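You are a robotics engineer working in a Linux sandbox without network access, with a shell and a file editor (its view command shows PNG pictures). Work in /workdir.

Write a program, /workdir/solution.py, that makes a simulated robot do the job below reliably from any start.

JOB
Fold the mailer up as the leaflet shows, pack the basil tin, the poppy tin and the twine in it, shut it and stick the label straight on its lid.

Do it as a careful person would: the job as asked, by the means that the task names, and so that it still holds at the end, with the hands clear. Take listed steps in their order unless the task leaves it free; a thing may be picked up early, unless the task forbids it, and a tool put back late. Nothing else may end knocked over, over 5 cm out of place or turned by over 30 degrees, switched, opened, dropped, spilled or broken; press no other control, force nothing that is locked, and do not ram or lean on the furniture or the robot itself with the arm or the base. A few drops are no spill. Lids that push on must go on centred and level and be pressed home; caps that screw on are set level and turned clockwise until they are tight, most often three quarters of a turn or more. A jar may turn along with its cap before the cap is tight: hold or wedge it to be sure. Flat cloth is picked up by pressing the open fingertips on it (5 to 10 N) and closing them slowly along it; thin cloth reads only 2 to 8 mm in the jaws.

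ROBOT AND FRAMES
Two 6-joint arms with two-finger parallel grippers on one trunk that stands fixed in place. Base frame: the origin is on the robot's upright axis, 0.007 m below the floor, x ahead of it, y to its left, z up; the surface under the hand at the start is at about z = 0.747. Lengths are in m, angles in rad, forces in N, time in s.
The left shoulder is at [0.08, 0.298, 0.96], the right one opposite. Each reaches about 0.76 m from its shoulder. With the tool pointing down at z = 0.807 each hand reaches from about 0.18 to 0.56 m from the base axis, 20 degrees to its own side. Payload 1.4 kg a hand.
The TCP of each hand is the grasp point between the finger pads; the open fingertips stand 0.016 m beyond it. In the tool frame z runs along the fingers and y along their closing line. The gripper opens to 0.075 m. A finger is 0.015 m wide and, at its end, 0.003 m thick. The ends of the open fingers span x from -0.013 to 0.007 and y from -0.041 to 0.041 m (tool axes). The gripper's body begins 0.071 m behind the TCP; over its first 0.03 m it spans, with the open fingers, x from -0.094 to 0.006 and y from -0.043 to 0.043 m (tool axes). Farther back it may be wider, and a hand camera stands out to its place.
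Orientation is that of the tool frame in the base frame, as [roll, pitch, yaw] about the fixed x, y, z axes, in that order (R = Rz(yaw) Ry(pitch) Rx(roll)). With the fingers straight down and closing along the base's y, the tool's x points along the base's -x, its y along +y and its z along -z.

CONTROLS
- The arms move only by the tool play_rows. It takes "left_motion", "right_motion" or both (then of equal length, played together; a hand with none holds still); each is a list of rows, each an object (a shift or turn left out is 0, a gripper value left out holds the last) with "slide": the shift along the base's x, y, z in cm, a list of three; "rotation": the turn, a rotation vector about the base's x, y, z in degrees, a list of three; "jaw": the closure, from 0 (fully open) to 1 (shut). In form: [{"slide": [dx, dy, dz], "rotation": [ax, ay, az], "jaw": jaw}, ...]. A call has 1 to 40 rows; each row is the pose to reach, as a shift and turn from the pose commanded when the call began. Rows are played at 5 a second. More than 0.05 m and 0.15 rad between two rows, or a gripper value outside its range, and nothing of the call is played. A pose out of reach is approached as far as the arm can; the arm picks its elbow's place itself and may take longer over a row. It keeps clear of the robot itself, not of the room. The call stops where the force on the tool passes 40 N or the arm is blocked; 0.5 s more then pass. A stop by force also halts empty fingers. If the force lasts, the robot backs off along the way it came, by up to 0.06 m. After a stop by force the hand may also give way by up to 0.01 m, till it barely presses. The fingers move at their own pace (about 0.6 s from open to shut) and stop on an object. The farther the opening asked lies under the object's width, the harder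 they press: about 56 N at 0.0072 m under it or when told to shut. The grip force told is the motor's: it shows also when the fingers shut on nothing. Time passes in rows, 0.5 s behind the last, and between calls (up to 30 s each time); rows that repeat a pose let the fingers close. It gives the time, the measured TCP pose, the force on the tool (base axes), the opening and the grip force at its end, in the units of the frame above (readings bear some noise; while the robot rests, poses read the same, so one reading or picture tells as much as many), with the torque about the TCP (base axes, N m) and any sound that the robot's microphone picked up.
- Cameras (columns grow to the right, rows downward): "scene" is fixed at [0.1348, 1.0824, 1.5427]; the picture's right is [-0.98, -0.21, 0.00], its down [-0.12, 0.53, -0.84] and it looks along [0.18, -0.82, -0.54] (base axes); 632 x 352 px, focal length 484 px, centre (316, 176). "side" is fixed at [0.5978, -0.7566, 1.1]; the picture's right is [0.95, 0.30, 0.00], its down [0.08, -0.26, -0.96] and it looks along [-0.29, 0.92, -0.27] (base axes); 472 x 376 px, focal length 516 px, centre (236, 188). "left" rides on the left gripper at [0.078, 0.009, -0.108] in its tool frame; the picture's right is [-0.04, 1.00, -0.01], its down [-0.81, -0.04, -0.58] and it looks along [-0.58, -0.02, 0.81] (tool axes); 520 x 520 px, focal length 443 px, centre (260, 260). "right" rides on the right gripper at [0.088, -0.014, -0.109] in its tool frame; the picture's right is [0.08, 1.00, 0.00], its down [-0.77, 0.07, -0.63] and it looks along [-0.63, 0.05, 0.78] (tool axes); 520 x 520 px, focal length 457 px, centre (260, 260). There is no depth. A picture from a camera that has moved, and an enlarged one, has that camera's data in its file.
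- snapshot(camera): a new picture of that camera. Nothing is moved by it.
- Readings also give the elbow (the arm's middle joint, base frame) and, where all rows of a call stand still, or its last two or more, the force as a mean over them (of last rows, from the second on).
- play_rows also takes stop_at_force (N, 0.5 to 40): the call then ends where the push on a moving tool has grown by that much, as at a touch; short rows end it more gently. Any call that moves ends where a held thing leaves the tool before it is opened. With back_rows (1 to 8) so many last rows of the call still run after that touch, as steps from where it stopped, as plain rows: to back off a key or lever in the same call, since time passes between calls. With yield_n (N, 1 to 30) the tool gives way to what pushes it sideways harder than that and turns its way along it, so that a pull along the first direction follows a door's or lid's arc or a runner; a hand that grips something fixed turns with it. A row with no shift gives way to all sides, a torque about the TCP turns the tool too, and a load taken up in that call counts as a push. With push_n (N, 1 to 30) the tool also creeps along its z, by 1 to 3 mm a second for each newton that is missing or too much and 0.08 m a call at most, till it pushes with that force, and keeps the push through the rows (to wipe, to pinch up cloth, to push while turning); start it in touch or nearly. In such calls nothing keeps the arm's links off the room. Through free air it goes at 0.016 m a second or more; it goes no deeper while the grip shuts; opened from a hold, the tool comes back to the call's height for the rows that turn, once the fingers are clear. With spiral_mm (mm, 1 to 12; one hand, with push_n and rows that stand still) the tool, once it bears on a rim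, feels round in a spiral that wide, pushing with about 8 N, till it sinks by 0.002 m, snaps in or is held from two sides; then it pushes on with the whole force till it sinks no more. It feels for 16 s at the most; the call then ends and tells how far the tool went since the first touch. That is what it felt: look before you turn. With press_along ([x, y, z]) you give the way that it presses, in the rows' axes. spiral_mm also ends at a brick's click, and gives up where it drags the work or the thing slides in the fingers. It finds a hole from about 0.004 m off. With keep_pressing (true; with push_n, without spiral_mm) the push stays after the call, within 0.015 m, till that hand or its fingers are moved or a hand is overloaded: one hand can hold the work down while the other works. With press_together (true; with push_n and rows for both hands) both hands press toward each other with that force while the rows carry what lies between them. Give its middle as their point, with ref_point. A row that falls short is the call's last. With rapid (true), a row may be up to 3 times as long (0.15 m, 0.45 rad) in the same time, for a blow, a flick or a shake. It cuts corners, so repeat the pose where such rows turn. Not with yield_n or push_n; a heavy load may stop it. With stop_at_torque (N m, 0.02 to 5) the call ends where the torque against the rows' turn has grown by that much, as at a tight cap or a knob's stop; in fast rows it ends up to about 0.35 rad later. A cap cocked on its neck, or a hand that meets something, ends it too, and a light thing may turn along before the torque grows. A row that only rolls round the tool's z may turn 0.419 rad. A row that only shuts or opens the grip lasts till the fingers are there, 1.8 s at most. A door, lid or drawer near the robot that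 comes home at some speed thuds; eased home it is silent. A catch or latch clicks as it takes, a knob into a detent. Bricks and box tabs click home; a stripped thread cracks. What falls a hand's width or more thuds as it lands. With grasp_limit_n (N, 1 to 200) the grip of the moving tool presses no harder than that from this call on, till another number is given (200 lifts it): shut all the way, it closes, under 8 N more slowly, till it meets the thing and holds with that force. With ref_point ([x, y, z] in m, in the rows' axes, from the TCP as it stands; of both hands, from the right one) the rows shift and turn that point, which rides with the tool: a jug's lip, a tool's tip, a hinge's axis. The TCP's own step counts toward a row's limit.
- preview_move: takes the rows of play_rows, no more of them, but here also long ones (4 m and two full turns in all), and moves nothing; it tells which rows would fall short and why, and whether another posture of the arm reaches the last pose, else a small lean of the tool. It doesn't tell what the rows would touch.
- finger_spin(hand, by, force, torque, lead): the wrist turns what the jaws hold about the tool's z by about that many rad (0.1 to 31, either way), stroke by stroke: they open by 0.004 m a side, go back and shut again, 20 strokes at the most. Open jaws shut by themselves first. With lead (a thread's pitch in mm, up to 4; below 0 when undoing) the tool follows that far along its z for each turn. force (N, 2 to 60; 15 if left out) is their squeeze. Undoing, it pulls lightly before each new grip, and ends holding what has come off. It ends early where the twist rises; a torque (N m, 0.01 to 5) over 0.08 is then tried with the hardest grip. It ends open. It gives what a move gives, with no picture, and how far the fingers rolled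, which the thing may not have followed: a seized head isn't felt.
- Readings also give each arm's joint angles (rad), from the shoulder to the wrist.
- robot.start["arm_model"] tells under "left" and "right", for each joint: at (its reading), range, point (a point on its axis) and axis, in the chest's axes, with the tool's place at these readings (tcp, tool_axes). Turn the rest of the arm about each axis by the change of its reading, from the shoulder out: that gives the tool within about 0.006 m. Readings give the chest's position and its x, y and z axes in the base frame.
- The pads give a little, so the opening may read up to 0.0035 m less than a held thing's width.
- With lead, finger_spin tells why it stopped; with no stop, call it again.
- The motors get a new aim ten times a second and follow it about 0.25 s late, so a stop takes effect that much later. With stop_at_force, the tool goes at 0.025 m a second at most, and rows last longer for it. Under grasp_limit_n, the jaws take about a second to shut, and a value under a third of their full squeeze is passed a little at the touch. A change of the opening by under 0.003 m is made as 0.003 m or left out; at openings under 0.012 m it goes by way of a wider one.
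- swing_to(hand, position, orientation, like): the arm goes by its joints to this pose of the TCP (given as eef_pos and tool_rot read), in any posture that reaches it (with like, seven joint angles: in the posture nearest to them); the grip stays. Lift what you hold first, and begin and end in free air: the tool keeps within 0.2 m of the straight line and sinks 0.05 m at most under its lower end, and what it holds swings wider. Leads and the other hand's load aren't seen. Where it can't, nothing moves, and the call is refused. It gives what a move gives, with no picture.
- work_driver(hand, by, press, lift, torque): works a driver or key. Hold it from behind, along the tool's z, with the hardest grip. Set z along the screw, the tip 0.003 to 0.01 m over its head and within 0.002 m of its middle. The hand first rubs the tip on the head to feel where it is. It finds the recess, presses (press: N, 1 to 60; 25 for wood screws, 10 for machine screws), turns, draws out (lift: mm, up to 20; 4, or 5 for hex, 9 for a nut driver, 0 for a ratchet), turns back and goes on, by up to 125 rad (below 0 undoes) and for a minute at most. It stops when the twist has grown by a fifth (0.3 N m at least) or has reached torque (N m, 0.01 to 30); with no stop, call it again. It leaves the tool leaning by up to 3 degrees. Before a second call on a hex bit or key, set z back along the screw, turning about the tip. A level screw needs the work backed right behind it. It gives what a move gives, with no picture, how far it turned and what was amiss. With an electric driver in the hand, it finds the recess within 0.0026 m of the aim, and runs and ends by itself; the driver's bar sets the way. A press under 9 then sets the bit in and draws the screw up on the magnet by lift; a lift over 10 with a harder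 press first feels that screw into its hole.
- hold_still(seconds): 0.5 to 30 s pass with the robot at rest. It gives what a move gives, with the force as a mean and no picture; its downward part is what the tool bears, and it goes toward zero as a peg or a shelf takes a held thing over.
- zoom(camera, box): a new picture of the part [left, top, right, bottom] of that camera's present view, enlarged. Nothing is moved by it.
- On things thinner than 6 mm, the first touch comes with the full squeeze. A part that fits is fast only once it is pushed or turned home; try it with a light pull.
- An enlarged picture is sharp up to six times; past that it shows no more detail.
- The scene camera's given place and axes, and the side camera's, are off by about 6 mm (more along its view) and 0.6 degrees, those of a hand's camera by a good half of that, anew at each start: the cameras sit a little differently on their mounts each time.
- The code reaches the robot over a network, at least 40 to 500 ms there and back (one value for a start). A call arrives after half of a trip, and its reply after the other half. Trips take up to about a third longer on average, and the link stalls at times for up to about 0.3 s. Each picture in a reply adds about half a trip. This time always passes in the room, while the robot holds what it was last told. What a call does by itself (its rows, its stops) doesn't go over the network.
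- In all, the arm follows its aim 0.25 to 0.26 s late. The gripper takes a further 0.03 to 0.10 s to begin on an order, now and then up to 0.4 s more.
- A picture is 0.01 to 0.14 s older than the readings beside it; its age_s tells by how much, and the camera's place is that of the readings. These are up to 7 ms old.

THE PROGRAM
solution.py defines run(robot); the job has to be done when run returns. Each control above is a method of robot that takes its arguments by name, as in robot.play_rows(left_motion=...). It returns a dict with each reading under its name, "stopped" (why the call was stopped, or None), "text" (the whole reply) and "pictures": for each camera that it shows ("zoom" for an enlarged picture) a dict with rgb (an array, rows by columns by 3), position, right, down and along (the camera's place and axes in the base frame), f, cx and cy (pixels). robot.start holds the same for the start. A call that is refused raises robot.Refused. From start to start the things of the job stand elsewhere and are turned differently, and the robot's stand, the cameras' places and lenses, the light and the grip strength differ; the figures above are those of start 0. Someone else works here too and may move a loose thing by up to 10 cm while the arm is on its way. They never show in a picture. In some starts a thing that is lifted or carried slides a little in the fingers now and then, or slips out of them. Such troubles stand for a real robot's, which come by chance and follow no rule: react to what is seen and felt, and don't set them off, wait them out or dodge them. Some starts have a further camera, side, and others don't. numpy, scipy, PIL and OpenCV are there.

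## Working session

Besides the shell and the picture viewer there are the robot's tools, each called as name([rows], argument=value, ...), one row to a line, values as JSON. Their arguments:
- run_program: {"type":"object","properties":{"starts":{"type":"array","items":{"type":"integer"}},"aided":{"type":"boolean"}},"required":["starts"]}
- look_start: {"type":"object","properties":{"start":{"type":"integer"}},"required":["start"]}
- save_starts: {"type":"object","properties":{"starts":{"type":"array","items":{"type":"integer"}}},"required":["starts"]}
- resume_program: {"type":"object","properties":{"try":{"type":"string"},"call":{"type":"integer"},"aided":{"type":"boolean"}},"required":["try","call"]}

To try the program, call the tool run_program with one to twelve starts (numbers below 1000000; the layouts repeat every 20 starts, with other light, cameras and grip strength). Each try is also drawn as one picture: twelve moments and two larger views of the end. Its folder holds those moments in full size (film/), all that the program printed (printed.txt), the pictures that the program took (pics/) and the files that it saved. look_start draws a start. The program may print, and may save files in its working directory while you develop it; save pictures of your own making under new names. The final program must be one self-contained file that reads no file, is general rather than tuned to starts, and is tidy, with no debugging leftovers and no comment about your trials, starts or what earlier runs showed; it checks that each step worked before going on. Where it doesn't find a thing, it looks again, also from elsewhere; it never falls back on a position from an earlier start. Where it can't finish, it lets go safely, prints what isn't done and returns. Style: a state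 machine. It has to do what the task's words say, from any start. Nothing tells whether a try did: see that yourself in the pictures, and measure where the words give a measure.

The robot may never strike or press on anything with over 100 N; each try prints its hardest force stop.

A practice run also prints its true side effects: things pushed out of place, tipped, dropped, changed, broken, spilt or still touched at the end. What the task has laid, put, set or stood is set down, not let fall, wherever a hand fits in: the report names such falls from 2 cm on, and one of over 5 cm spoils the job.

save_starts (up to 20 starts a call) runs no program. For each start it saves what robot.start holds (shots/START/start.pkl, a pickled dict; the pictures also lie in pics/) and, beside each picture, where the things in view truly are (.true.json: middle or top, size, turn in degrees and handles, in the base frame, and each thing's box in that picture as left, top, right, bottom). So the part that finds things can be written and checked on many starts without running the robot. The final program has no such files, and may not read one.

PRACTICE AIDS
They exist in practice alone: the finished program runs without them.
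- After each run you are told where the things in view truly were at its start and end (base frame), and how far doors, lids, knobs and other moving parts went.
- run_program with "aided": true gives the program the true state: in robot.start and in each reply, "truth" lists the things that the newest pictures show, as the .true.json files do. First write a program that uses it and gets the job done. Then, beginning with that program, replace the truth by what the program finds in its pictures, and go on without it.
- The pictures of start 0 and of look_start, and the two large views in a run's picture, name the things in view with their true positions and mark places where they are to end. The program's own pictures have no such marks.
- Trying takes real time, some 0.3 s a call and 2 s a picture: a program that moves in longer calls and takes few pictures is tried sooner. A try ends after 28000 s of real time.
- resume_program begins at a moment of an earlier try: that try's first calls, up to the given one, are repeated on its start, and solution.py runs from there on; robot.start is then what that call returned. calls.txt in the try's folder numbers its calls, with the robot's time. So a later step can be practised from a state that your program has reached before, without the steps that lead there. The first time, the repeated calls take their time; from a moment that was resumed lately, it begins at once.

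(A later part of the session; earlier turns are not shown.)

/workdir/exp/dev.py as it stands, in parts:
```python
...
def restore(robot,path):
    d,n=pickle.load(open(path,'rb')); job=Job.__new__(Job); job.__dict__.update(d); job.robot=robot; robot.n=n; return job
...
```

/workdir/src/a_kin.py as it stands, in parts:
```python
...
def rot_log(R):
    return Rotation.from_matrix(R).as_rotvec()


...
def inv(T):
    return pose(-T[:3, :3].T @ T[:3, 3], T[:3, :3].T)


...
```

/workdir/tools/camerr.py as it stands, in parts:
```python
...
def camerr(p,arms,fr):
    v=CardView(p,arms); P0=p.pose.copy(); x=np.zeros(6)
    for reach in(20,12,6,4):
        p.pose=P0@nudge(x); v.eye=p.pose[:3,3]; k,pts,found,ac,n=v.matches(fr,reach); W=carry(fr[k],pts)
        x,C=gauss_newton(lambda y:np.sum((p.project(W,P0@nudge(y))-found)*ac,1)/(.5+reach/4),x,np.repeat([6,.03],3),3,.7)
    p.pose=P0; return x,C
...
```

```bash
cd /workdir && cat src/g_fold.py
```

```text
# ----------------------------------------------------------------- folding

# Torque (N mm) at which each kind of crease yields.
CREASE = {"front": 215, "back": 215, "lid": 195, "flap": 185, "ear": 22, "outer": 110, "top": 105, "inner": 105, "wing": 95}
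SIDEWAYS = lean(0, 35, Y)
HANDHOLDS = ("left inner", vec(0, 188, 0)), ("left outer", vec(0, 140, 0)), ("lid", vec(160, 60, 0))
EAR_IN = 68
ROCKING_DRIFT = vec(5, -2, 0)
WING_FORK = {"left": lean(0, 62, -Y), "right": lean(0, 55, Y)}


def sprung(degrees):
    """The angle to which a crease springs back."""
    return 0.58 * max(0, degrees - 12)


def at_angle(value, degrees):
    return value(degrees) if callable(value) else value


def ramp(angles, values):
    return lambda degrees: np.interp(degrees, angles, values)


def turning(*keys):
    """Attitude that goes through keys of (fold angle, lean ahead, lean inward, camera bearing)."""
    angles, *columns = zip(*keys)

    def attitude(degrees):
        ahead, inward, side = (np.interp(degrees, angles, column) for column in columns)
        return lean(ahead, inward, bearing(side))

    return attitude


class Folding(Seeing):
    def seen_from(self, arm):
        """The folds as they are for this arm's site, in which its own side is the left one."""
        swap = {"left": arm.side, "right": self.other(arm).side}
        return {name: self.folds[" ".join(swap.get(word, word) for word in name.split())] for name in PANELS}

    def spot(self, arm, panel, point, **folds):
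        return apply(panel_poses({**self.seen_from(arm), **folds})[panel], point)

    def work(self, arm, path, speed=30, **options):
        """Moves one hand while the other, if it holds the mailer down, pushes back as hard."""
        holder, paths, push = self.other(arm), {arm: path}, arm.push
        if holder.push[2] < -5:
            paths[holder] = []
            for waypoint in path:
                push = next((part for part in waypoint if np.ndim(part) == 1), push)
                paths[holder].append(vec(*(-0.7 * push[:2]), holder.push[2]))
        self.move(paths, speed, **options)

    def hold(self, arm, gap, press, *options):
        """Presses the mailer down, by the first pair of point and attitude that there is room for."""
        site, room = self.site(arm), self.gauge(arm, "card")
        point, attitude = max(options, key=lambda option: min(12, self.ease(arm, [site(*option, gap)], room)))
        self.travel(arm, site(point + 20 * Z, attitude, gap))
        self.move({arm: [site(point + 3 * Z, attitude, gap), -press * Z]}, 50)

    def hold_side(self, arm, press):
        if not arm.push.any():
            self.hold(arm, OPEN, press, *(((0, y, 0), lean(0, inward, Y)) for y, inward in ((188, 40), (188, 28), (180, 18), (170, 12))))

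    def release(self, arm, lift=25):
        if arm.push.any():
            self.move({arm: [0 * Z, arm.goal @ pose(lift * Z / arm.goal[2, 2])]}, 100)

    def sweep(self, arm, crease, point, angles, attitude, gap=0, finger=None, along=0, panel=None, most=5, offset=0 * Z,
              overlap=0):
        """Carries a fingertip round a crease, pushing as hard as the crease needs, and harder where it falls short."""
        site, folds, name = self.site(arm, offset), self.seen_from(arm), crease.replace("left", arm.side)
        _, pivot, axis, _ = PANELS[crease]
        rest, extra = sprung(folds[crease]) if arm.push.any() else folds[crease], 0.0
        out = ''
        for first, last in zip(angles, angles[1:]):
            path, self.planned = [], []
            for degrees in np.linspace(first, last, 2 + int(abs(last - first) / 12))[1:]:
                poses = panel_poses({**folds, crease: degrees})
                tip = apply(poses[panel or crease], at_angle(point, degrees))
                turn = poses[crease][:3, :3] @ axis
                way = np.cross(turn, tip - apply(poses[crease], pivot))
                load = np.interp(degrees, (rest, max(rest, 0) / 0.58 + 12), (0, 1))
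                if crease in ("front", "back"):
                    load *= np.interp(degrees, (131, 140), (1, 1.5))
                push = CREASE[crease.split()[-1]] * load / np.linalg.norm(way) + extra * min(1, 3 * load) * (last > first)
                force = push * unit(way) + at_angle(along, degrees) * np.cross(turn, unit(way)) * (last > first)
                if overlap:
                    tip = tip - unit(way) * bulge(at_angle(attitude, degrees), unit(way), overlap)
                path.append(site(tip, at_angle(attitude, degrees), at_angle(gap, degrees), finger) + site.force(*force))
                self.planned.append({**self.folds, name: max(rest, degrees)})
            self.work(arm, path)
            self.folds[name], rest = max(rest, last), max(rest, sprung(last))
            way = site.force(*unit(way))[0]
            short = arm.short() @ way
            extra = np.clip(extra + short / (way @ arm.give() @ way), -1, most)
            out += ' %d:%.1f/%.0f' % (last, push, short)
            self.glance('%s %d' % (name, last))
        self.trace(name + out)

    def drag(self, goal):
        """Slides the mailer over the table under the open fingertips of both hands."""
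        places = {}
        for arm in self.right, self.left:
            room, still, options = self.gauge(arm, "card"), self.gauge(arm, "card", "arm"), []
            for (panel, point), attitude in product(HANDHOLDS, (SIDEWAYS, lean(0, 8, Y), lean(18, 8, Y), lean(5, 20, -X))):
                if abs(self.spot(arm, panel, point)[2]) < 12:
                    start, end = (Site(mailer, arm)(point, attitude, 60) for mailer in (self.mailer, goal))
                    options.append((min(15, self.ease(arm, [start], room), self.ease(arm, [end], still)), point, attitude))
            _, point, attitude = max(options, key=lambda option: option[0])
            places[arm] = Site(np.eye(4), arm)(point + 2 * Z, attitude)[0]
            self.travel(arm, (self.mailer @ pose(20 * Z) @ places[arm], 60))
        self.move({arm: [self.mailer @ place, -3.5 * Z] for arm, place in places.items()}, 40)
        pulls = {arm: 4 * unit(((goal - self.mailer) @ place)[:3, 3] + 1e-6) for arm, place in places.items()}
        self.planned = None
        self.mailer = goal
        self.move({arm: [(pose(pulls[arm]) @ goal @ place, pulls[arm] - 3.5 * Z), (goal @ place, -3.5 * Z)]
                   for arm, place in places.items()}, 40)
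        self.trace('dragged %s' % [arm.short().round() for arm in self.arms])
        self.move({arm: [0 * Z, goal @ pose(25 * Z) @ place] for arm, place in places.items()}, 100)

    def bring(self, station):
        for _ in range(4):
            if self.lies_at(station, 12):
                return
            self.drag(station)
            self.survey()

    def pry(self, arm, crease, edge, attitude, gap, push, angles):
        """Lifts a flat panel off the table by pushing the outer finger against its cut edge."""
        out = np.cross(Z, PANELS[crease][2])
        site = self.site(arm)
        self.travel(arm, site(edge + 6 * out + 20 * Z, attitude(0), gap, out))
        self.move({arm: [site(edge + 5 * out, attitude(0), gap, out), -2 * Z]}, 30)
        offset = -arm.short() * Z
        site = self.site(arm, offset)
        self.work(arm, [site(edge, attitude(0), gap, out) + site.force(*(-push * out - 2 * Z)), site.force(*(-push * out))])
        across = site.force(*out)[0]
        self.trace('pry z %.1f edge %.1f' % (offset[2], across @ arm.short()))
        self.sweep(arm, crease, edge, angles, attitude, gap, out, push, None, 1, offset - across * (across @ arm.short()))
        self.work(arm, [(0 * Z,), self.site(arm)(edge + 9 * out + 28 * Z, attitude(0), gap, out)], 60)

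    def lift_back(self, attempt):
        """Starts the back wall's fold: a finger slides under the lid by way of its left wing."""
        def fork(degrees):
            return lean(0, 66, rot(Y, -np.clip(degrees - 5, 0, 85)) @ -X)

        arm, holder, lower, gap = self.left, self.right, X - Z, ramp((0, 60), (70, 30))
        if self.folds["left wing"] < 9:
            self.hold(holder, OPEN, 14, ((130, 50, 0), lean(0, 30, Y)), ((105, 50, 0), lean(5, 28, Y)),
                      ((125, 72, 0), lean(10, 12, Y)), ((90, 50, 0), lean(8, 25, Y)))
            self.pry(arm, "left wing", vec(168, 139.3, 0), lambda a: lean(14, 12 - 0.5 * a, -X), 30,
                     (6, 7.5, 5)[attempt % 3], (0, 15, 28, 42))
            self.folds["left wing"] = 15
            self.release(holder)
            return
        self.hold(holder, 40, 20, ((-5, 25, 0), lean(0, 30, Y)))
        site = self.site(arm)
        self.travel(arm, site((155, 160, 30), fork(0), 70, lower))
        self.move({arm: [site((155, 160, 12), fork(0), 70, lower), site((155, 150, 0), fork(0), 70, lower), -1.5 * Z]}, 30)
        self.work(arm, [site((155, 72, 0), fork(0), 70, lower) + site.force(0, -3, -1.5)], 40)
        self.trace('under %s' % arm.short().round())
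        self.sweep(arm, "back", (155, 72, -11), (8, 25, 50, 78, 35), fork, gap, lower, most=2)
        self.work(arm, [site(swung("back", 35, (155, 165, -11)), fork(35), gap(35), lower) + (0 * Z,)], 100)
        self.release(holder)

    def raise_front(self, attempt):
        """Pushing the lifted lid down rocks the front up, so that a fingertip gets under its edge."""
        def point(degrees):
            slant, depth = np.radians(min(90, degrees + 23)), np.interp(degrees, (32, 67), (17, 12))
            return -108.7 + depth * np.sin(slant), 32, -3 - depth * np.cos(slant)

        arm, holder, rest, attitude = self.right, self.left, self.folds["front"], lean(32, 8, Y)
        floor, aslant = vec(18, 45, 0), lean(8, 38, -X)
        if rest >= 32:
            self.hold(holder, 0, 6, (floor, aslant))
        self.release(arm)
        if rest < 32:
            self.bring(self.stations["left"])
        site, first = self.site(arm), max(32, rest - 5)
        start = swung("front", first, point(first))
        self.travel(arm, site(start + vec(-20, 0, 20), lean(27, 8, Y)))
        self.move({arm: [site(start - 20 * X, lean(27, 8, Y))]})
        if rest < 32:
            rock = [self.site(holder)(swung("back", self.folds["back"] + turn, (170, 40, 5)), lean(25, 25, -X))
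                    for turn in (10, 0, -9, -18)]
            self.travel(holder, rock[0])
            self.move({holder: rock})
            self.mailer = self.mailer @ pose(ROCKING_DRIFT)
            site = self.site(arm)
        self.move({arm: [site(start, attitude)]}, 40)
        self.settle(arm, tolerance=2)
        self.glance('under')
        if rest < 32:
            self.travel(holder, self.site(holder)(floor + 60 * Z, aslant))
            self.move({holder: [self.site(holder)(floor + 3 * Z, aslant)]})
        self.move({holder: [vec(-3, 0, -23)], arm: [site.force(*rot(Y, first) @ (4, 0, 3 * (rest < 25)))]}, 40)
        self.glance('held')
        self.folds["front"] = max(20, rest / 0.58 + 12)
        angles = [first] + [a for a in (50, 75, 100, 125, 140, 151, 158, 159) if a > first + 10] + [70]
        self.sweep(arm, "front", point, angles, attitude, along=ramp((30, 65, 130, 160), (4.5, 1.5, 1.5, 0)), most=9)
        self.work(arm, [site((-85, 32, 70), attitude) + (0 * Z,)], 100)
        self.hold_side(arm, 22)
        self.release(holder)

    def raise_back(self, attempt):
        arm, holder, hook, rest = self.left, self.right, lean(0, 62, -X), self.folds["back"]
        self.hold_side(holder, 22)
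        site = self.site(arm)
        self.travel(arm, site(swung("back", rest - 8, (145, 170, -10)), hook))
        self.move({arm: [site(swung("back", rest - 8, (145, 76, -10)), hook)]}, 100)
        angles = [rest - 6] + [a for a in (60, 90, 115, 132, 142, 143) if a > rest + 10] + [75]
        self.sweep(arm, "back", (145, 76, -8), angles, hook, along=ramp((30, 60, 130, 160), (0, 1, 1, 0)), most=3)
        self.work(arm, [site(swung("back", 72, (145, 170, -8)), hook) + (0 * Z,)], 80)
        self.release(holder)

    def fold_ears(self, arm):
        self.bring(self.stations[arm.side])
        holder, site, folds = self.other(arm), self.site(arm), self.seen_from(arm)
        self.hold(holder, 24, 16, ((-2, 48, 0), lean(0, 32, Y)))
        for ear, start, above, point, attitude in (
                ("left back ear", (80, 138, -30), (0, 50, 35), (76, 136, -1.5),
                 turning((-15, 35, 42, 10), (45, 42, 45, 25), (90, 35, 32, 70), (155, 30, 22, 80))),
                ("left front ear", (-80, 140, -20), (10, 35, 35), (-76, 139, -1.5),
                 turning((-15, 0, 40, 115), (60, 0, 42, 100), (155, 5, 32, 85)))):
            if folds[ear] < EAR_IN:
                first, start = folds[ear] - 10, self.spot(arm, ear, start)
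                self.travel(arm, site(start + above, attitude(first - 5)))
                self.move({arm: [site(start, attitude(first - 5))]}, 100)
                angles = [first] + [a for a in (60, 110, 150, 151) if a > first + 25] + [70]
                self.sweep(arm, ear, point, angles, attitude, overlap=20, most=2)
                self.work(arm, [site((np.sign(point[0]) * 20, 170, 60), attitude(80)) + (0 * Z,)], 120)
        self.release(holder)

    def lid_grip(self, arm, degrees, lift=0):
        turn = rot(Y, 90 - degrees)
        return self.site(arm)(swung("back", degrees, (203, 48, 0)) + lift * Z, [turn @ way for way in lean(0, 32, Y)])

    def take_lid(self, arm):
        """Stands the lid upright and takes it by its top, so as to hold the mailer by it."""
        site, attitude, holder = self.site(arm), lean(0, 32, Y), self.other(arm)
        if self.folds[holder.side + " outer"] < 10:
            self.hold_side(holder, 14)
        start = self.spot(arm, "flap", (245, 55, -20))
        self.travel(arm, site(start + 45 * Z, attitude, 50, X))
        self.move({arm: [site(start, attitude, 50, X)]}, 100)
        if self.folds["back"] < 85:
            self.sweep(arm, "back", (245, 55, -1.5), (self.folds["back"], 90), attitude, ramp((70, 90), (50, 16)), X,
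                       panel="flap", most=1)
        self.work(arm, [(0 * Z,), site((54, 48, 149), attitude, arm.gap_aim)], 60)
        self.move({arm: [0.0] * 4 + [-4 * Z]}, grasp_limit_n=40)
        self.folds.update(back=90, lid=0)
        self.trace('lid gap %.1f' % arm.gap)
        self.release(holder)

    def slide(self, arm, station):
        """Takes the mailer to a station by its lid, and looks where it has got to."""
        if not self.lies_at(station, 10):
            self.travel(self.other(arm), self.rest(self.other(arm)))
            self.move({arm: [0 * Z, station @ inv(self.mailer) @ arm.goal, -4 * Z]}, 50)
            self.mailer = station
        self.survey()

    def lies_at(self, station, reach):
        distance, angle = apart(self.mailer, station)
        return distance < reach and np.degrees(angle) < reach / 3

    def leave_lid(self, arm):
        self.move({arm: [self.lid_grip(arm, 86), 0 * Z, 50.0, self.lid_grip(arm, 86, 90) + (50.0,)]}, 120)

    def stand_side(self, arm):
        """Gets a finger under a flat side while the other hand lifts the mailer, and folds the side up and over."""
        site, holder = self.site(arm), self.other(arm)
        attitude = turning((10, 20, 48, 0), (60, 30, 42, 0), (90, 34, 30, 0))
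        leaning, upright = (78, 91) if self.folds[holder.side + " outer"] < 45 else (87, 88)
        self.travel(arm, site((0, 250, 30), attitude(0)))
        self.move({arm: [site((0, 240, 4), attitude(0)), site((0, 192, 4), attitude(0))],
                   holder: [self.lid_grip(holder, 88, 72) + (0 * Z,), 0.0]}, 60)
        self.glance('lifted')
        self.move({arm: [site((0, 192, 22), attitude(0)) + site.force(0, 0, 1), 0.0, 0.0],
                   holder: [self.lid_grip(holder, 88), -6 * Z, self.lid_grip(holder, leaning)]}, 50)
        self.folds["back"] = leaning
        self.sweep(arm, "left outer", (0, 192, -1.5), (14, 40, 65, 92), attitude, ramp((35, 85), (0, 48)), -Y, 0, "left inner", 2)
        self.folds[arm.side + " outer"] = 90
        for angles in (0, 60), (60, 90):
            self.sweep(arm, "left top", lambda a: (-2, 196 + a / 22, -1.5), angles, turning((0, 34, 30, 0), (80, 34, 6, 0)), 48,
                       -Y, panel="left inner", most=2)
            self.move({holder: [self.lid_grip(holder, upright)]}, 40)

    def catch_side(self, arm):
        """Stands a side that has sprung open upright again, with the outer finger."""
        site, holder, rest = self.site(arm), self.other(arm), self.folds[arm.side + " outer"]
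        attitude, point = turning((50, 30, 48, 0), (90, 34, 32, 0)), vec(0, 146, -1.5)
        start = swung("left outer", rest - 14, point)
        self.move({holder: [self.lid_grip(holder, 89) + (-6 * Z,)]}, 40)
        self.travel(arm, site(start + vec(0, 35, 35), attitude(0), OPEN, Y))
        self.move({arm: [site(start, attitude(0), OPEN, Y)]})
        self.sweep(arm, "left outer", point, (rest - 10, 80, 92), attitude, ramp((60, 92), (OPEN, 55)), Y, most=2)
        self.work(arm, [site((0, 105, 45), lean(34, 16, -X), 46, Y) + site.force(0, -1, -1)])
        self.folds.update({arm.side + " outer": 90, arm.side + " top": 90, arm.side + " inner": 25})

    def tuck_side(self, arm):
        """Swings the inner wall down, pinches it to the outer one and draws it down so that its tabs catch."""
        site, attitude = self.site(arm), turning((0, 34, 6, 0), (40, 34, 0, 0))
        self.folds["back"] = 89
        self.sweep(arm, "left inner", lambda a: (-2, 200 + a / 25, -1.5), (0, 35, 70), attitude,
                   lambda a: 12 + 36 * np.cos(np.radians(a)), -Y, -1, most=2)
        self.heard = ""
        self.move({arm: [site((0, 100, 15), attitude(90), 9.3) + (-2 * Z,), 9.3, 9.3]}, 30, grasp_limit_n=200)
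        self.glance('pinched %.1f %s' % (arm.gap, arm.short().round()))
        self.move({arm: [(arm.tip, -6 * Z), -11 * Z, 9.3, 9.3]}, 30)
        self.folds.update({arm.side + " top": 80, arm.side + " inner": 99})
        self.trace('drawn %.1f %s' % (arm.gap, arm.short().round()))
        self.work(arm, [(30.0,), (0 * Z,), site((-20, 100, 85), attitude(90), 30)], 80)

    def closed(self, side):
        outer, top, inner = (self.folds[f"{side} {part}"] for part in ("outer", "top", "inner"))
        return outer > 80 and outer + top + inner > 255

    def press_tabs(self, arm):
        """Presses on the top of a side until both its tabs are heard to click."""
        site, upright = self.site(arm), lean(10, 15, Y)
        for y, press in (96, 20), (92, 24), (100, 24), (96, 28):
            self.travel(arm, site((0, y, 70), upright, 40))
            self.settle(arm)
            self.move({arm: [site((0, y, 60), upright, 40), -press * Z, 40.0, 40.0, 0 * Z, site((0, y, 72), upright, 40)]}, 60)
            if self.heard.count("click") >= 2:
                return
        print(f"The {arm.side} tabs are pressed down, but were not heard to click.")

    def close_side(self, arm):
        holder = self.other(arm)
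        self.take_lid(holder)
        self.slide(holder, self.stations[arm.side])
        (self.stand_side if self.folds[arm.side + " outer"] < 25 else self.catch_side)(arm)
        self.tuck_side(arm)
        self.survey()
        if self.closed(arm.side):
            self.press_tabs(arm)
            if arm is self.right:
                self.slide(holder, self.stations["left"])
        self.leave_lid(holder)

    def fold_wing(self, arm):
        site, attitude, rest = self.site(arm), WING_FORK[arm.side], self.folds[arm.side + " wing"]
        start = self.spot(arm, "left wing", (164, 127, -16))
        self.travel(arm, site(start + vec(0, 45, 20), attitude))
        self.move({arm: [site(start, attitude)]}, 100)
        self.sweep(arm, "left wing", (164, 126, -3), [rest - 10] + [a for a in (45, 90) if a > rest + 15] + [135], attitude,
                   lambda a: max(0, 38 * np.sin(np.radians(a)) + a / 11), -X, most=2)
        self.work(arm, [site((50, 62, 110), attitude, 11) + (0 * Z,), (11.0,)])
        self.folds[arm.side + " wing"] = 165
        self.trace('pinched %.1f' % arm.gap)

    def leave_wing(self, arm):
        site, attitude = self.site(arm), WING_FORK[arm.side]
        self.folds[arm.side + " wing"] = 92
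        self.move({arm: [site((40, 72, 110), attitude, 44) + (0 * Z,), site((38, 105, 112), attitude, 50)]}, 40)
        self.move({arm: [site((30, 170, 140), attitude, 50)]}, 120)

    def fold_flap(self, arm):
        site = self.site(arm)

        def attitude(degrees):
            return [rot(Y, np.interp(degrees, (0, 100), (-5, 22))) @ way for way in lean(0, 40, Y)]

        start = self.spot(arm, "flap", (252, 25, -16))
        self.move({arm: [site(start + 35 * Z, attitude(0)), site(start, attitude(0))]}, 100)
        self.sweep(arm, "flap", (251, 25, -3), (-15, 18, 32, 48, 65, 85, 105), attitude, ramp((0, 60, 105), (0, 45, 52)), -X,
                   along=ramp((40, 90), (-1, 1)), most=4, offset=site.force(-7, 0, 0)[0])

    def straddle(self, arm, lid, flap, wider=0):
        """Waypoint with one fingertip on the flap and the other on the lid."""
        turn = rot(Y, 22 - lid)
        front = self.spot(arm, "flap", (248, 25, -3), lid=lid, flap=flap)
        gap = (self.spot(arm, "lid", (213, 25, -3), lid=lid) - front) @ rot(Y, -lid) @ X / np.cos(np.radians(22))
        attitude = [rot(Y, np.interp(lid, (0, 63, 70, 78), (22, -41, -43, -8))) @ way for way in lean(0, 40, Y)]
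        return self.site(arm)(front + gap * turn @ X, attitude, gap + wider, X)

    def lower_lid(self, arm):
        site = self.site(arm)

        def step(lid, flap=118):
            along = np.interp(lid, (20, 62), (4.4, 2.5))
            across = (np.interp(lid, (0, 12), (0, CREASE["lid"])) - 25 - 17 * along) / 80
            return self.straddle(arm, lid, flap) + site.force(*rot(Y, -lid) @ (-across, 0, -along))

        self.move({arm: [step(4, 106), step(10, 112)]}, 30)
        for lid in (20, 40, 55, 70):
            self.folds.update(lid=lid, flap=118)
            self.move({arm: [step(lid - 7), step(lid)]}, 30)
            self.glance('lid %d %s' % (lid, arm.short().round()))
        for lid, press, wider in (73, 3.5, 0), (78, 4.5, 0), (86, 6, 20), (90, 12, 20):
            self.move({arm: [self.straddle(arm, lid, 118, wider) + (-press * Z,)] * 2}, 50)
            self.glance('lid %d %s' % (lid, arm.short().round()))
        self.folds.update(lid=91, flap=89)
        self.release(arm, 40)

    def bend_right_wing(self, attempt):
        self.take_lid(self.left)
        self.slide(self.left, self.stations["left"])
        self.fold_wing(self.right)
        self.leave_wing(self.right)
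        self.leave_lid(self.left)

    def shut_lid(self, attempt):
        left, right = self.arms
        self.take_lid(right)
        self.slide(right, self.stations["left"])
        self.fold_wing(left)
        self.move({left: [self.site(left)((51, 62, 110), WING_FORK["left"], 0), 0.0, 0.0, -6 * Z]}, grasp_limit_n=40)
        self.folds["left wing"] = 172
        self.move({right: [0 * Z, 30.0, self.lid_grip(right, 89, 85) + (30.0,)]}, 100)
        self.measure([self.look(right)])
        self.fold_flap(right)
        self.leave_wing(left)
        self.lower_lid(right)
```

```bash
cd /workdir && cat src/h_pack.py src/i_main.py exp/dev.py; cat tools/caldata.py tools/camerr.py
```

```text
# ---------------------------------------------------- packing and labelling

# Where each thing goes in the mailer, and how far the fingers lean there to pass between the front wall and the lid.
BERTHS = {"basil tin": (vec(11, -46, 0), 43), "poppy tin": (vec(11, 46, 0), 43), "twine": (vec(-19, 0, 0), 27)}
LABEL_PLACE = pose((0, -17, 54.8))


class Packing(Folding):
    def grip(self, foot, tilt, heading, lift=0.0):
        """Fingertip pose for a drum that stands on this point."""
        turn = rot(Z, heading)
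        return pose(foot + turn @ (tilt / 7, 0, 5 + tilt / 18 + lift), turn @ pointing(*lean(tilt, 0, -X)))

    def best_grip(self, name, foot, tilts):
        """The easiest grip of a thing at this point: its ease, tilt and heading."""
        arm, room, options = self.left, self.gauge(self.left, name), []
        for tilt, heading in product(tilts, range(-135, 136, 15)):
            waypoints = [(self.grip(foot, tilt, heading, lift), OPEN) for lift in (0, 40)]
            ease = min(15, self.ease(arm, waypoints, room))
            if ease > -20:
                points, radii = arm.balls(arm.joints_for(waypoints[0][0]), OPEN)
                ahead = (points[:, 0] + radii - 0.3 * (points[:, 2] - self.table)).max()
                ease = min(ease, max(600, foot[0] + 45) - ahead)
            options.append((ease - abs(heading) / 30, ease, tilt, heading))
        return max(options, key=lambda option: option[0])[1:]

    def foot(self, name):
        return vec(*self.goods[name].top[:2], self.table)

    def find_again(self, name):
        """Looks at a thing from near by, and further afield if it has gone."""
        for _ in range(2):
            if name not in self.goods:
                self.find_goods([name])
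            picture = self.view(self.left, self.goods[name].top, 230)
            del self.goods[name]
            self.spot_goods(picture)
            if name in self.goods:
                return
        raise Trouble(f"the {name} is not to be seen")

    def pick_up(self, name, tilt, heading):
        arm, foot, radius = self.left, self.foot(name), self.goods[name].radius
        self.travel(arm, (self.grip(foot, tilt, heading, 40), OPEN))
        self.move({arm: [self.grip(foot, tilt, heading, 18)]})
        self.settle(arm, tolerance=2)
        self.move({arm: [self.grip(foot, tilt, heading)]}, 40)
        self.settle(arm, tolerance=2, tries=2)
        self.move({arm: [0.0] * 4}, grasp_limit_n=20)
        self.trace(f'{name} tilt {tilt} heading {heading} gap {arm.gap:.1f} of {2 * radius:.1f} short {arm.short().round()}')
        self.glance('gripped')
        if not -9 < arm.gap - 2 * radius < 5:
            self.move({arm: [OPEN, OPEN, self.grip(foot, tilt, heading, 40)]})
            raise Trouble(f"the fingers missed the {name}")
        del self.goods[name]
        around = [foot + rot(Z, degrees) @ (radius - 10, 0, 10) for degrees in range(0, 360, 60)]
        arm.carrying = [(*point, 10) for point in apply(inv(arm.goal), around)]
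        self.move({arm: [self.grip(foot, tilt, heading, 35)]})

    def set_down(self, name, foot, tilt, heading, height):
        arm = self.left
        self.travel(arm, (self.grip(foot, tilt, heading, height), 0.0), 120)
        self.settle(arm, tolerance=2)
        width, arm.carrying = arm.gap, []
        if width < 25:
            raise Trouble(f"the {name} slipped out of the fingers")
        self.move({arm: [self.grip(foot, tilt, heading, 8)]}, 50)
        self.settle(arm, tolerance=2, tries=1)
        self.move({arm: [self.grip(foot, tilt, heading), -1.5 * Z]}, 30)
        self.trace(f'{name} down, short {arm.short().round()}')
        self.glance('down')
        self.goods[name] = Good(foot + 20 * Z, width / 2 + 1)
        self.move({arm: [0 * Z] + [width + 7] * 3}, grasp_limit_n=200)
        self.move({arm: [self.grip(foot, tilt, heading, height)]})

    def park(self, name, zones):
        """Moves a thing to a free place outside the zones, where it is easy to take again."""
        self.find_again(name)
        ease, tilt, heading = self.best_grip(name, self.foot(name), (20, 35, 45, 5, -18))
        others = [good for other, good in self.goods.items() if other != name]
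        places = [vec(x, y, self.table) for x, y in product(range(350, 561, 35), range(250, 581, 30))]
        for place in sorted(places, key=lambda place: place[1] + 0.3 * abs(place[0] - 470)):
            if zone_distance(zones, place) < 35 or any(good.distance(place[None]) < 65 for good in others):
                continue
            there, later = (self.best_grip(name, place, [t]) for t in (tilt, BERTHS[name][1]))
            if min(ease, there[0], later[0]) > 0:
                self.pick_up(name, tilt, heading)
                return self.set_down(name, place, *there[1:], 35)
        raise Trouble(f"the {name} can't be moved aside ({ease})")

    def packed(self, name):
        return name in self.goods and np.all(np.abs(apply(inv(self.mailer), self.goods[name].top)) < (45, 85, 50))

    def pack(self, name):
        berth, tilt = BERTHS[name]
        self.travel(self.right, self.rest(self.right))
        self.find_again(name)
        ease, _, heading = self.best_grip(name, self.foot(name), [tilt])
        if ease < 2:
            return self.park(name, [apply(self.mailer, LEFT_ROOM)])
        self.pick_up(name, tilt, heading)
        self.set_down(name, apply(self.mailer, berth + CARD / 2 * Z), tilt, yaw_of(self.mailer), 70)
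        self.find_again(name)

    def take_label(self):
        """Peels the label off the feeder by its near end. Gives the fingertips' pose in the label's frame."""
        arm, target = self.right, self.mailer @ LABEL_PLACE
        self.travel(self.left, self.site(self.left)((10, 190, 150), lean(0, 30, Y), OPEN))
        self.spot_label(self.view(arm, self.feeder[:3, 3], 230))
        room, label, options = self.gauge(arm, "feeder", "arm"), self.feeder, []
        places = (label, -70, 30), (label, -31, 1), (label, -15, 70), (target, -15, 75), (target, -60, 25), (target, -27, 22)
        for camera, swivel in product((-Y, Y), range(-30, 36, 5)):
            R = rot(Y, 32) @ rot(Z, swivel) @ pointing(X, camera)
            ease = self.ease(arm, [(frame @ pose((x, 0, z), R), 24) for frame, x, z in places], room)
            options.append((min(12, ease) - abs(swivel) / 10, R, swivel, camera))
        _, R, swivel, camera = max(options, key=lambda option: option[0])

        def at(x, z):
            return label @ pose((x, 0, z), R)

        self.travel(arm, (at(-70, 40), 40.0))
        self.move({arm: [at(-70, 15), (at(-52, 1), 24.0)]})
        self.settle(arm)
        self.move({arm: [at(-31, 1)]}, 40)
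        self.settle(arm)
        self.move({arm: [12.0, (at(-31, 3), 6.0), (at(-31, 5), 0.0), 0.0, 0.0]}, grasp_limit_n=40)
        self.trace(f'label swivel {swivel} {camera[1]} gap {arm.gap:.1f}')
        self.move({arm: [at(x, z) for x, z in ((-30, 8), (-27, 20), (-20, 35), (-15, 55), (-15, 80))]}, 20)
        arm.carrying = [(*apply(inv(at(0, 0)) @ label, rot(Y, 38) @ (x, y, 0)), 12) for x, y in product((20, 62), (-18, 18))]
        return pose(R=R)

    def stick_label(self, attempt):
        arm, helper = self.right, self.left
        target = self.mailer @ LABEL_PLACE
        grip, site = self.take_label(), Site(target, helper)

        def at(x, z):
            return target @ pose((x, 0, z)) @ grip

        self.travel(arm, (at(-15, 75), 0.0), 120)
        self.settle(arm)
        self.check_label(self.look(helper))
        for x, z in (-15, 55), (-15, 41), (-22, 26), (-27, 10):
            self.move({arm: [at(x, z)]}, 25)
            self.settle(arm, tries=2)
        arm.carrying = []
        self.move({helper: [site((18, 70, 60), SIDEWAYS, 30), site((20, 0, 15), SIDEWAYS, 30)]}, 150)
        self.move({helper: [site((20, 0, 3), SIDEWAYS, 30), -10 * Z]}, 30)
        self.move({arm: [8.0, 8.0]})
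        self.move({arm: [at(-34, 10), at(-43, 12), at(-60, 25)]}, 20)
        self.travel(arm, self.rest(arm))
        self.release(helper, 10)
        for x, y in product((0, -30, 30), (-16, 16)):
            above = site((x, y, 12), lean(0, 12, Y))
            self.move({helper: [above, site((x, y, 3), lean(0, 12, Y)), -10 * Z, 0 * Z, above]}, 80)
        self.release(helper)
        self.labelled = True


# ------------------------------------------------------- the state machine

# The room that the left hand needs beside the mailer, and that which has to be free of the feeder at each station.
LEFT_ROOM = np.array([(-120, 0, 0), (-120, 255, 0), (-35, 293, 0), (35, 293, 0), (270, 243, 0), (270, 0, 0)])
RIGHT_ROOM = {"walls": [(-125, 0), (-125, -268), (68, -268), (68, -170), (225, -155), (280, -95), (280, 0)],
              "left": [(-125, 0), (-125, -268), (68, -268), (68, -165), (110, -160), (175, -150),
                       (235, -95), (235, 0)],
              "right": [(-140, 0), (-140, -378), (92, -378), (92, -245), (142, -245), (142, 0)]}


class Step(Enum):
    FIND = "finding the things"
    CLEAR = "making room beside the blank"
    SQUARE = "laying the blank square"
    LIFT = "lifting the lid off the table"
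    FRONT = "raising the front wall"
    BACK = "raising the back wall"
    RIGHT_EARS = "folding the right ears in"
    LEFT_EARS = "folding the left ears in"
    LEFT_SIDE = "closing the left side"
    RIGHT_SIDE = "closing the right side"
    BASIL = "packing the basil tin"
    POPPY = "packing the poppy tin"
    TWINE = "packing the twine"
    WING = "folding the lid's right wing in"
    SHUT = "shutting the lid"
    LABEL = "sticking the label on"
    DONE = "done"


class Job(Packing):
    def __init__(self, robot):
        super().__init__(robot)
        self.stations, self.labelled = None, False

    def choose_stations(self):
        """Where the mailer is to lie for raising its walls, for the work on its right side, and for all the rest."""
        x, y, z = self.mailer[:3, 3]
        feeder = apply(self.feeder, surface([(-43, -30), (-20, -60), (100, -60), (100, 60), (-20, 60), (-43, 30)], 6))

        def nearest(name, wish, ahead, turning):
            def cost(station):
                crowding = within(RIGHT_ROOM[name], apply(inv(station), feeder)).sum()
                return 12 * crowding + abs(station[1, 3] - wish) + turning * abs(yaw_of(station))

            return min((pose((ahead(side), side, z), rot(Z, yaw)) for side, yaw in product(range(-20, 131, 5), range(0, -16, -3))),
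                       key=cost)

        walls = nearest("walls", np.clip(y, -15, 20), lambda side: np.clip(x - abs(side - y) / 2, 332, 355), 12)
        left = nearest("left", min(walls[1, 3], 20), lambda side: 400, 30)
        self.stations = {"walls": walls, "left": left, "right": nearest("right", left[1, 3], lambda side: 396, 6)}

    def find(self, attempt):
        self.find_things(attempt)
        self.choose_stations()

    def zones(self):
        """Outlines on the table that the blank and the left hand will pass over."""
        card = np.vstack([apply(mailer, BLANK_RIM[0][::10]) for mailer in (self.mailer, self.stations["walls"])])
        return [card] + [apply(station, LEFT_ROOM) for station in self.stations.values()]

    def in_the_way(self):
        names = [name for name, good in self.goods.items() if zone_distance(self.zones(), good.top) < good.radius]
        return sorted(names, key=lambda name: -self.best_grip(name, self.foot(name), (20, 45))[0])

    def square(self, attempt):
        self.bring(self.stations["walls"])
        for arm in self.arms:
            self.travel(self.other(arm), self.rest(self.other(arm)))
            self.calibrate(arm, CALIBRATION_VIEWS[1:])
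        self.squared = True

    squared = False

    def ears_in(self, side):
        return min(self.folds[side + " front ear"], self.folds[side + " back ear"]) >= EAR_IN

    def plan(self):
        """For each step: what does it, what shows that it is done, and how often it may be tried."""
        left, right, folds = self.left, self.right, self.folds
        return {
            Step.FIND: (self.find, lambda: self.stations, 3),
            Step.CLEAR: (lambda _: self.park(self.in_the_way()[0], self.zones()), lambda: not self.in_the_way(), 8),
            Step.SQUARE: (self.square, lambda: self.squared, 5),
            Step.FRONT: (self.raise_front, lambda: folds["front"] > 82, 8),
            Step.LIFT: (self.lift_back, lambda: folds["back"] > 22, 9),
            Step.BACK: (self.raise_back, lambda: folds["back"] > 65, 4),
            Step.LEFT_EARS: (lambda _: self.fold_ears(left), lambda: self.ears_in("left"), 4),
            Step.RIGHT_EARS: (lambda _: self.fold_ears(right), lambda: self.ears_in("right"), 4),
            Step.LEFT_SIDE: (lambda _: self.close_side(left), lambda: self.closed("left"), 4),
            Step.RIGHT_SIDE: (lambda _: self.close_side(right), lambda: self.closed("right"), 4),
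            **{step: (lambda _, name=name: self.pack(name), partial(self.packed, name), 5)
               for step, name in zip((Step.BASIL, Step.POPPY, Step.TWINE), GOODS)},
            Step.WING: (self.bend_right_wing, lambda: folds["right wing"] > 80, 2),
            Step.SHUT: (self.shut_lid, lambda: folds["back"] + folds["lid"] > 174, 1),
            Step.LABEL: (self.stick_label, lambda: self.labelled, 1),
        }

    def let_go(self):
        """Stops pressing, opens the fingers and draws them back."""
        for arm in self.arms:
            arm.carrying = []
            self.move({arm: [0 * Z, min(OPEN, arm.gap + 16)]})
        for arm in self.arms:
            self.travel(arm, self.rest(arm))

    def run(self, step=Step.FIND):
        steps, attempts = list(Step), Counter()
        while step is not Step.DONE:
            act, done, limit = self.plan()[step]
            if done():
                step = steps[steps.index(step) + 1]
            elif attempts[step] == limit:
                print("Not done:", "; ".join(later.value for later in steps[steps.index(step):-1]))
                break
            else:
                self.checkpoint(step, attempts[step])
                try:
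                    act(attempts[step])
                    if step is not Step.FIND and step is not Step.CLEAR:
                        self.survey()
                except (Trouble, self.robot.Refused) as trouble:
                    print(f"Trouble in {step.value}: {trouble}")
                    self.let_go()
                    self.survey()
                attempts[step] += 1
        self.let_go()


def run(robot):
    Job(robot).run()


import pickle, os, time, sys, zlib, copy, traceback
np.set_printoptions(precision=1,suppress=True,linewidth=200)
STATE=None; GLANCE='^$'; VIEW=['scene',(0,0,70),400]; STOP=None; AID=('measure','spot_goods','spot_label','check_label'); LOG=[]; steps=None; DRY=False
def say(*a):
    with open('trace.txt','a') as f: print(*a,file=f)
class Spy:
    """development wrapper: counts calls, keeps truth"""
    def __init__(s,robot): s.r=robot; s.start=robot.start; s.Refused=robot.Refused; s.n=0; s.seen={}; s.t=0
    @property
    def truth(s): return list(s.seen.values())
    def __getattr__(s,name):
        def f(**k):
            r=getattr(s.r,name)(**k); s.n+=1; s.t=r.get('time',s.t)
            if name in('zoom','snapshot'):
                s.seen.update({t['name']:t for t in r.get('truth') or []})
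                if 'heard' in r['text']: say('  [%d]'%s.n,r['text'])
            else:
                s.seen={}
                extra=[l for l in r['text'].split('\n') if not l.startswith(('time','stops so','left_','right_','chest','left joints','right joints'))]
                if extra: say('  [%d]'%s.n,extra)
            return r
        return f
def save(job,tag):
    r=job.robot; job.robot=None
    pickle.dump((job.__dict__,r.n),open(f'state_{r.n}_{tag}.pkl','wb')); job.robot=r
def restore(robot,path):
    d,n=pickle.load(open(path,'rb')); job=Job.__new__(Job); job.__dict__.update(d); job.robot=robot; robot.n=n; return job
for _c in (Arm,Chain,Picture,Good):
    _c.__module__='__main__'; setattr(sys.modules['__main__'],_c.__name__,_c)
def peek(job,cam,P,w):
    if cam not in job.robot.start['pictures'] and not STATE: cam='scene'
    if not hasattr(job,'_pk'): job._pk={}
    if cam in('left','right'):
        a=getattr(job,cam); p=job._pk[cam]=job._pk.get(cam) or job.look(a); p.pose=a.tip@a.mount@nudge(a.errors[a.MOUNT])
    if cam not in job._pk: job._pk[cam]=Picture(job.robot.snapshot(camera=cam)['pictures'][cam])
    p=job._pk[cam]; P=apply(job.mailer,P); u=p.project(P); h=w*p.f/np.linalg.norm(P-p.pose[:3,3])/2
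    job.robot.zoom(camera=cam,box=[int(v) for v in (*np.clip(u-h,0,p.size-10),*np.clip(u+h,10,p.size))])
TN={'front wall':'front','back wall':'back','lid':'lid','tuck flap':'flap'}
for _s in('left','right'): TN.update({_s+' front ear':_s+' front ear',_s+' back ear':_s+' back ear',_s+' outer wall':_s+' outer',_s+' wall top':_s+' top',_s+' inner wall':_s+' inner',_s+' lid wing':_s+' wing'})
CEN={'floor':(0,0,0),'front':(-81.3,0,0),'back':(81.7,0,0),'lid':(161.5,0,0)}
for _n,_s in(('left',1),('right',-1)):
    for _k,_v in{'front ear':(-80.2,123.5),'back ear':(80.1,123.5),'inner':(0,192.2),'outer':(0,131),'top':(0,161.9),'wing':(162.2,112.1)}.items(): CEN[f'{_n} {_k}']=(_v[0],_s*_v[1],0)
def true_state(T):
    folds={TN[t['name'][7:]]:t['now'] for t in T if t['name'][7:] in TN}; C={TN[t['name'][7:]]:t['centre'] for t in T if t['name'][7:] in TN}
    m=[t for t in T if t['name']=='mailer']
    for t in T if m else []:
        n=TN.get(t['name'][7:],''); wall=n.split()[1] if n.endswith('ear') else None
        if wall and wall not in folds and not m[0]['tilt']:
            a=rot(Z,-m[0]['yaw']-90)@t['axis']*(1 if n[0]=='l' else -1); folds[wall]=np.degrees(np.arctan2(a[2]*(1 if wall=='back' else -1),a[0]))
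    if not m: return None,folds
    C['floor']=m[0]['centre']; P=panel_poses(folds)
    def known(n): return n=='floor' or (n in folds and known(PANELS[n][0]))
    N=[n for n in C if known(n) and n in CEN]
    A=np.array([apply(P[n],CEN[n]) for n in N]); B=1000*np.array([C[n] for n in N]); yaw=np.radians(m[0]['yaw']+90)
    if len(N)>2:
        a=(A-A.mean(0))[:,:2]@[1,1j]; b=(B-B.mean(0))[:,:2]@[1,1j]; yaw=np.clip(np.angle((b*a.conj()).sum()),yaw-.009,yaw+.009)
    R=rotvec(yaw*Z); return pose(B.mean(0)-R@A.mean(0),R),folds

def abbr(k): return ''.join(w[0] for w in k.split()).upper()+('l' if k=='flap' else 'loor' if k=='floor' else '')
def log(job,kind,pictures,**k):
    def light(p): p=copy.copy(p); p.rgb=cv2.imencode('.png',p.rgb)[1]; return p
    def arm(a): a=copy.copy(a); a.sights=a.fingers=[]; return a
    with open('log.pkl','ab') as f: pickle.dump(dict(kind=kind,n=job.robot.n,step=job.step_name,pictures=[light(p) for p in pictures],arms=[arm(a) for a in job.arms],mailer=job.mailer,folds=dict(job.folds),goods=dict(job.goods),feeder=job.feeder,tie=getattr(job,'tie',None),truth=job.robot.truth,**k),f)
def tell(job,tag):
    M,f=true_state(job.robot.truth)
    d=np.eye(4) if M is None else inv(job.mailer)@job.tie@M; shown=job.__dict__.setdefault('shown',{}); ch={k:v for k,v in f.items() if abs(v-shown.get(k,0))>1.5}; shown.update(ch)
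    tilt=[t['tilt'] for t in job.robot.truth if t['name']=='mailer']
    say(' ',tag,'[%d]'%job.robot.n,'d',d[:3,3].round().astype(int),'%.1f'%yaw_of(d),'tilt%s'%tilt if tilt!=[0] else '',' '.join(abbr(k)+'=%.0f'%v for k,v in ch.items()))
    return M,f
def trace(job,tag,cond=True):
    if cond: say('   ',tag)
def glance(job,tag):
    if re.search(GLANCE,job.step_name+' '+tag): peek(job,*VIEW); tell(job,tag)
class Halt(BaseException): pass
def checkpoint(job,step,attempt):
    job.step_name=step.name; save(job,step.name); say(f'{step.name} #{attempt} call {job.robot.n} t {job.robot.t:.0f}'); SEQ.append(step.name)
    if step.name==STOP or attempt>=TRIES.get(step.name,9): raise Halt
SEQ=[]; TRIES={}
def aided_measure(job,pictures):
    pictures=pictures+[job.overview(card_points(job.mailer,job.folds)[:,None]+30*np.r_[np.eye(3),-np.eye(3)])]
    log(job,'measure',pictures); M,f=tell(job,'survey')
    if M is not None: job.mailer=job.tie@M; job.mailer[2,3]=job.z0
    job.folds.update(f)
def aided_spot_goods(job,picture):
    log(job,'goods',[picture])
    for t in job.robot.truth:
        if t['name'] in GOODS: job.goods[t['name']]=Good(apply(job.tie,1000*vec(*t['centre'][:2],t['foot_top_z'][1])),500*t['size'][0])
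def aided_spot_label(job,picture):
    log(job,'label',[picture])
    for t in job.robot.truth:
        if t['name']=='label': job.feeder=job.tie@pose(1000*np.array(t['centre']),rot(Z,t['yaw']+90))
def aided_check_label(job,picture): log(job,'held',[picture,job.look(job.right)])
_find=Job.find_mailer
def find_mailer(job):
    _find(job); job.z0=job.mailer[2,3]
    if job.robot.truth: job.tie=job.mailer@inv(true_state(job.robot.truth)[0])
Job.find_mailer,Job.trace,Job.glance,Job.checkpoint=find_mailer,trace,glance,checkpoint
def run(robot):
    for n in AID: setattr(Job,n,globals()['aided_'+n])
    job=restore(Spy(robot),STATE) if STATE else Job(Spy(robot))
    try: steps(job) if steps else job.run(Step[job.step_name] if STATE else Step.FIND)
    except Halt: pass
    except Exception: print(traceback.format_exc()[-600:]); say(traceback.format_exc())
    print(' '.join(f'{k}{v if v>1 else ""}' for k,v in Counter(SEQ).items()))
__name__='x'; exec(open('/workdir/tools/camerr.py').read())
class R: pass
DATA=[]
for r in ('072_start4','072_start11','072_start2','072_start19','071_start5'):
    j=restore(R(),sorted(glob.glob(f'/workdir/runs/{r}/state_*_LIFT.pkl'))[0]); L=list(logs(r,'measure'))
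    for i,a in enumerate(j.arms):
        V=[]
        for q,slack,m,white in a.sights: V+=[('cal',q,slack,m)]
        for e in L:
            M,f=true_state(e['truth']); b=e['arms'][i]
            if M is None or b.push.any() or e['step'] not in('SQUARE','LIFT','FRONT','BACK') or [t for t in e['truth'] if t['name']=='mailer'][0]['tilt']: continue
            fr=panel_frames(e['tie']@M,{**e['folds'],**f}); p=e['pictures'][i]; x,_=camerr(p,e['arms'],fr); p.pose=p.pose@nudge(x)
            k,pts,found,ac,n=CardView(p,e['arms']).matches(fr,4); V+=[('out',b.q,b.slack,[carry(fr[k],pts)[::2],found[::2],ac[::2]])]
        DATA+=[(r,a,V)]
pickle.dump(DATA,open('/tmp/cal.pkl','wb'))
for r,a,V in DATA[:2]:
    print(r,a.side,np.degrees(a.errors[a.ZERO]),1000*a.errors[a.SAG],1000*a.errors[a.SCALE],1000*a.errors[a.LENS])
    for t,q,s,m in V[:19]:
        C=a.tip_at(q,s,a.errors)@a.mount@nudge(a.errors[a.MOUNT]); x,_=gauss_newton(lambda y:a.pixel_misfit(m,C@nudge(y),a.errors),np.zeros(6),np.repeat([10,.05],3),2,30);x,cv=gauss_newton(lambda y:a.pixel_misfit(m,C@nudge(y),a.errors),x,np.repeat([10,.05],3),3)
        print(t,len(m[0]),'%.2f'%np.median(abs(a.pixel_misfit(m,C@nudge(x),a.errors))),x[:3],np.degrees(x[3:]),q,a.chain.load(q)[3:5])
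exec(open('/workdir/tools/logs.py').read())
np.set_printoptions(precision=1)
def camerr(p,arms,fr):
    v=CardView(p,arms); P0=p.pose.copy(); x=np.zeros(6)
    for reach in(20,12,6,4):
        p.pose=P0@nudge(x); v.eye=p.pose[:3,3]; k,pts,found,ac,n=v.matches(fr,reach); W=carry(fr[k],pts)
        x,C=gauss_newton(lambda y:np.sum((p.project(W,P0@nudge(y))-found)*ac,1)/(.5+reach/4),x,np.repeat([6,.03],3),3,.7)
    p.pose=P0; return x,C
if __name__=='__main__':
  r,side=sys.argv[1:3]; i='lr'.index(side)
  for e in logs(r,'measure'):
    M,f=true_state(e['truth']); a=e['arms'][i]
    if M is None or len(e['pictures'])<3 or a.push.any(): continue
    fr=panel_frames(e['tie']@M,{**e['folds'],**f}); p=e['pictures'][i]; x,_=camerr(p,e['arms'],fr); c=fr[0][:3,3]
    print(e['n'],apply(p.pose@inv(p.pose@nudge(x)),c)-c,x[:3],np.degrees(x[3:]),(a.lag*1000).round().astype(int),np.round(a.q,2).tolist())
```

```bash
cd /workdir && cat tools/logs.py && cat > /tmp/t1.py <<'E'
__name__='x'; exec(open('/workdir/tools/camerr.py').read())
class R: pass
r='072_start4'
import glob
M0=None
for f in sorted(glob.glob(f'/workdir/runs/{r}/state_*.pkl'),key=lambda s:int(s.split('_')[-2]) if s.split('_')[-2].isdigit() else int(s.split('_')[-3]))[:8]:
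    j=restore(R(),f)
    if M0 is None: M0=[a.mount for a in j.arms]
    for a,m in zip(j.arms,M0):
        d=inv(m)@a.mount
        print(f[-20:],a.side,d[:3,3],np.degrees(rot_log(d[:3,:3])),a.lens,len(a.sights),a.errors[a.MOUNT][:3],np.degrees(a.errors[a.MOUNT][3:]),1000*a.errors[a.LENS])
E
python3 /tmp/t1.py
```

```text
exec(open('/workdir/tools/load.py').read()); exec(open('/workdir/exp/dev.py').read())
def logs(r,kind=None):
    f=open(f'/workdir/runs/{r}/log.pkl','rb')
    while 1:
        try: e=pickle.load(f)
        except EOFError: return
        if kind in(None,e['kind']):
            for p in e['pictures']: p.rgb=cv2.imdecode(p.rgb,1)
            e['run']=r; yield e
def sheet(images,cols,w,path='/workdir/v/a.png',tags=None):
    ims=[cv2.resize(i,(w,int(i.shape[0]*w/i.shape[1])),interpolation=cv2.INTER_AREA) for i in images]; h=max(i.shape[0] for i in ims)
    out=np.zeros((-(-len(ims)//cols)*h,cols*w,3),np.uint8)
    for k,i in enumerate(ims):
        i=np.ascontiguousarray(i if i.ndim==3 else np.dstack([i]*3))
        if tags: cv2.putText(i,str(tags[k]),(2,12),0,.4,(255,255,0))
        out[k//cols*h:k//cols*h+i.shape[0],k%cols*w:k%cols*w+w]=i
    cv2.imwrite(path,out[...,::-1])Traceback (most recent call last):
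  File "/tmp/t1.py", line 10, in <module>
    d=inv(m)@a.mount
      ~~~^^^
  File "/workdir/src/a_kin.py", line 47, in inv
    return pose(-T[:3, :3].T @ T[:3, 3], T[:3, :3].T)
                 ~^^^^^^^^
TypeError: 'NoneType' object is not subscriptable
```

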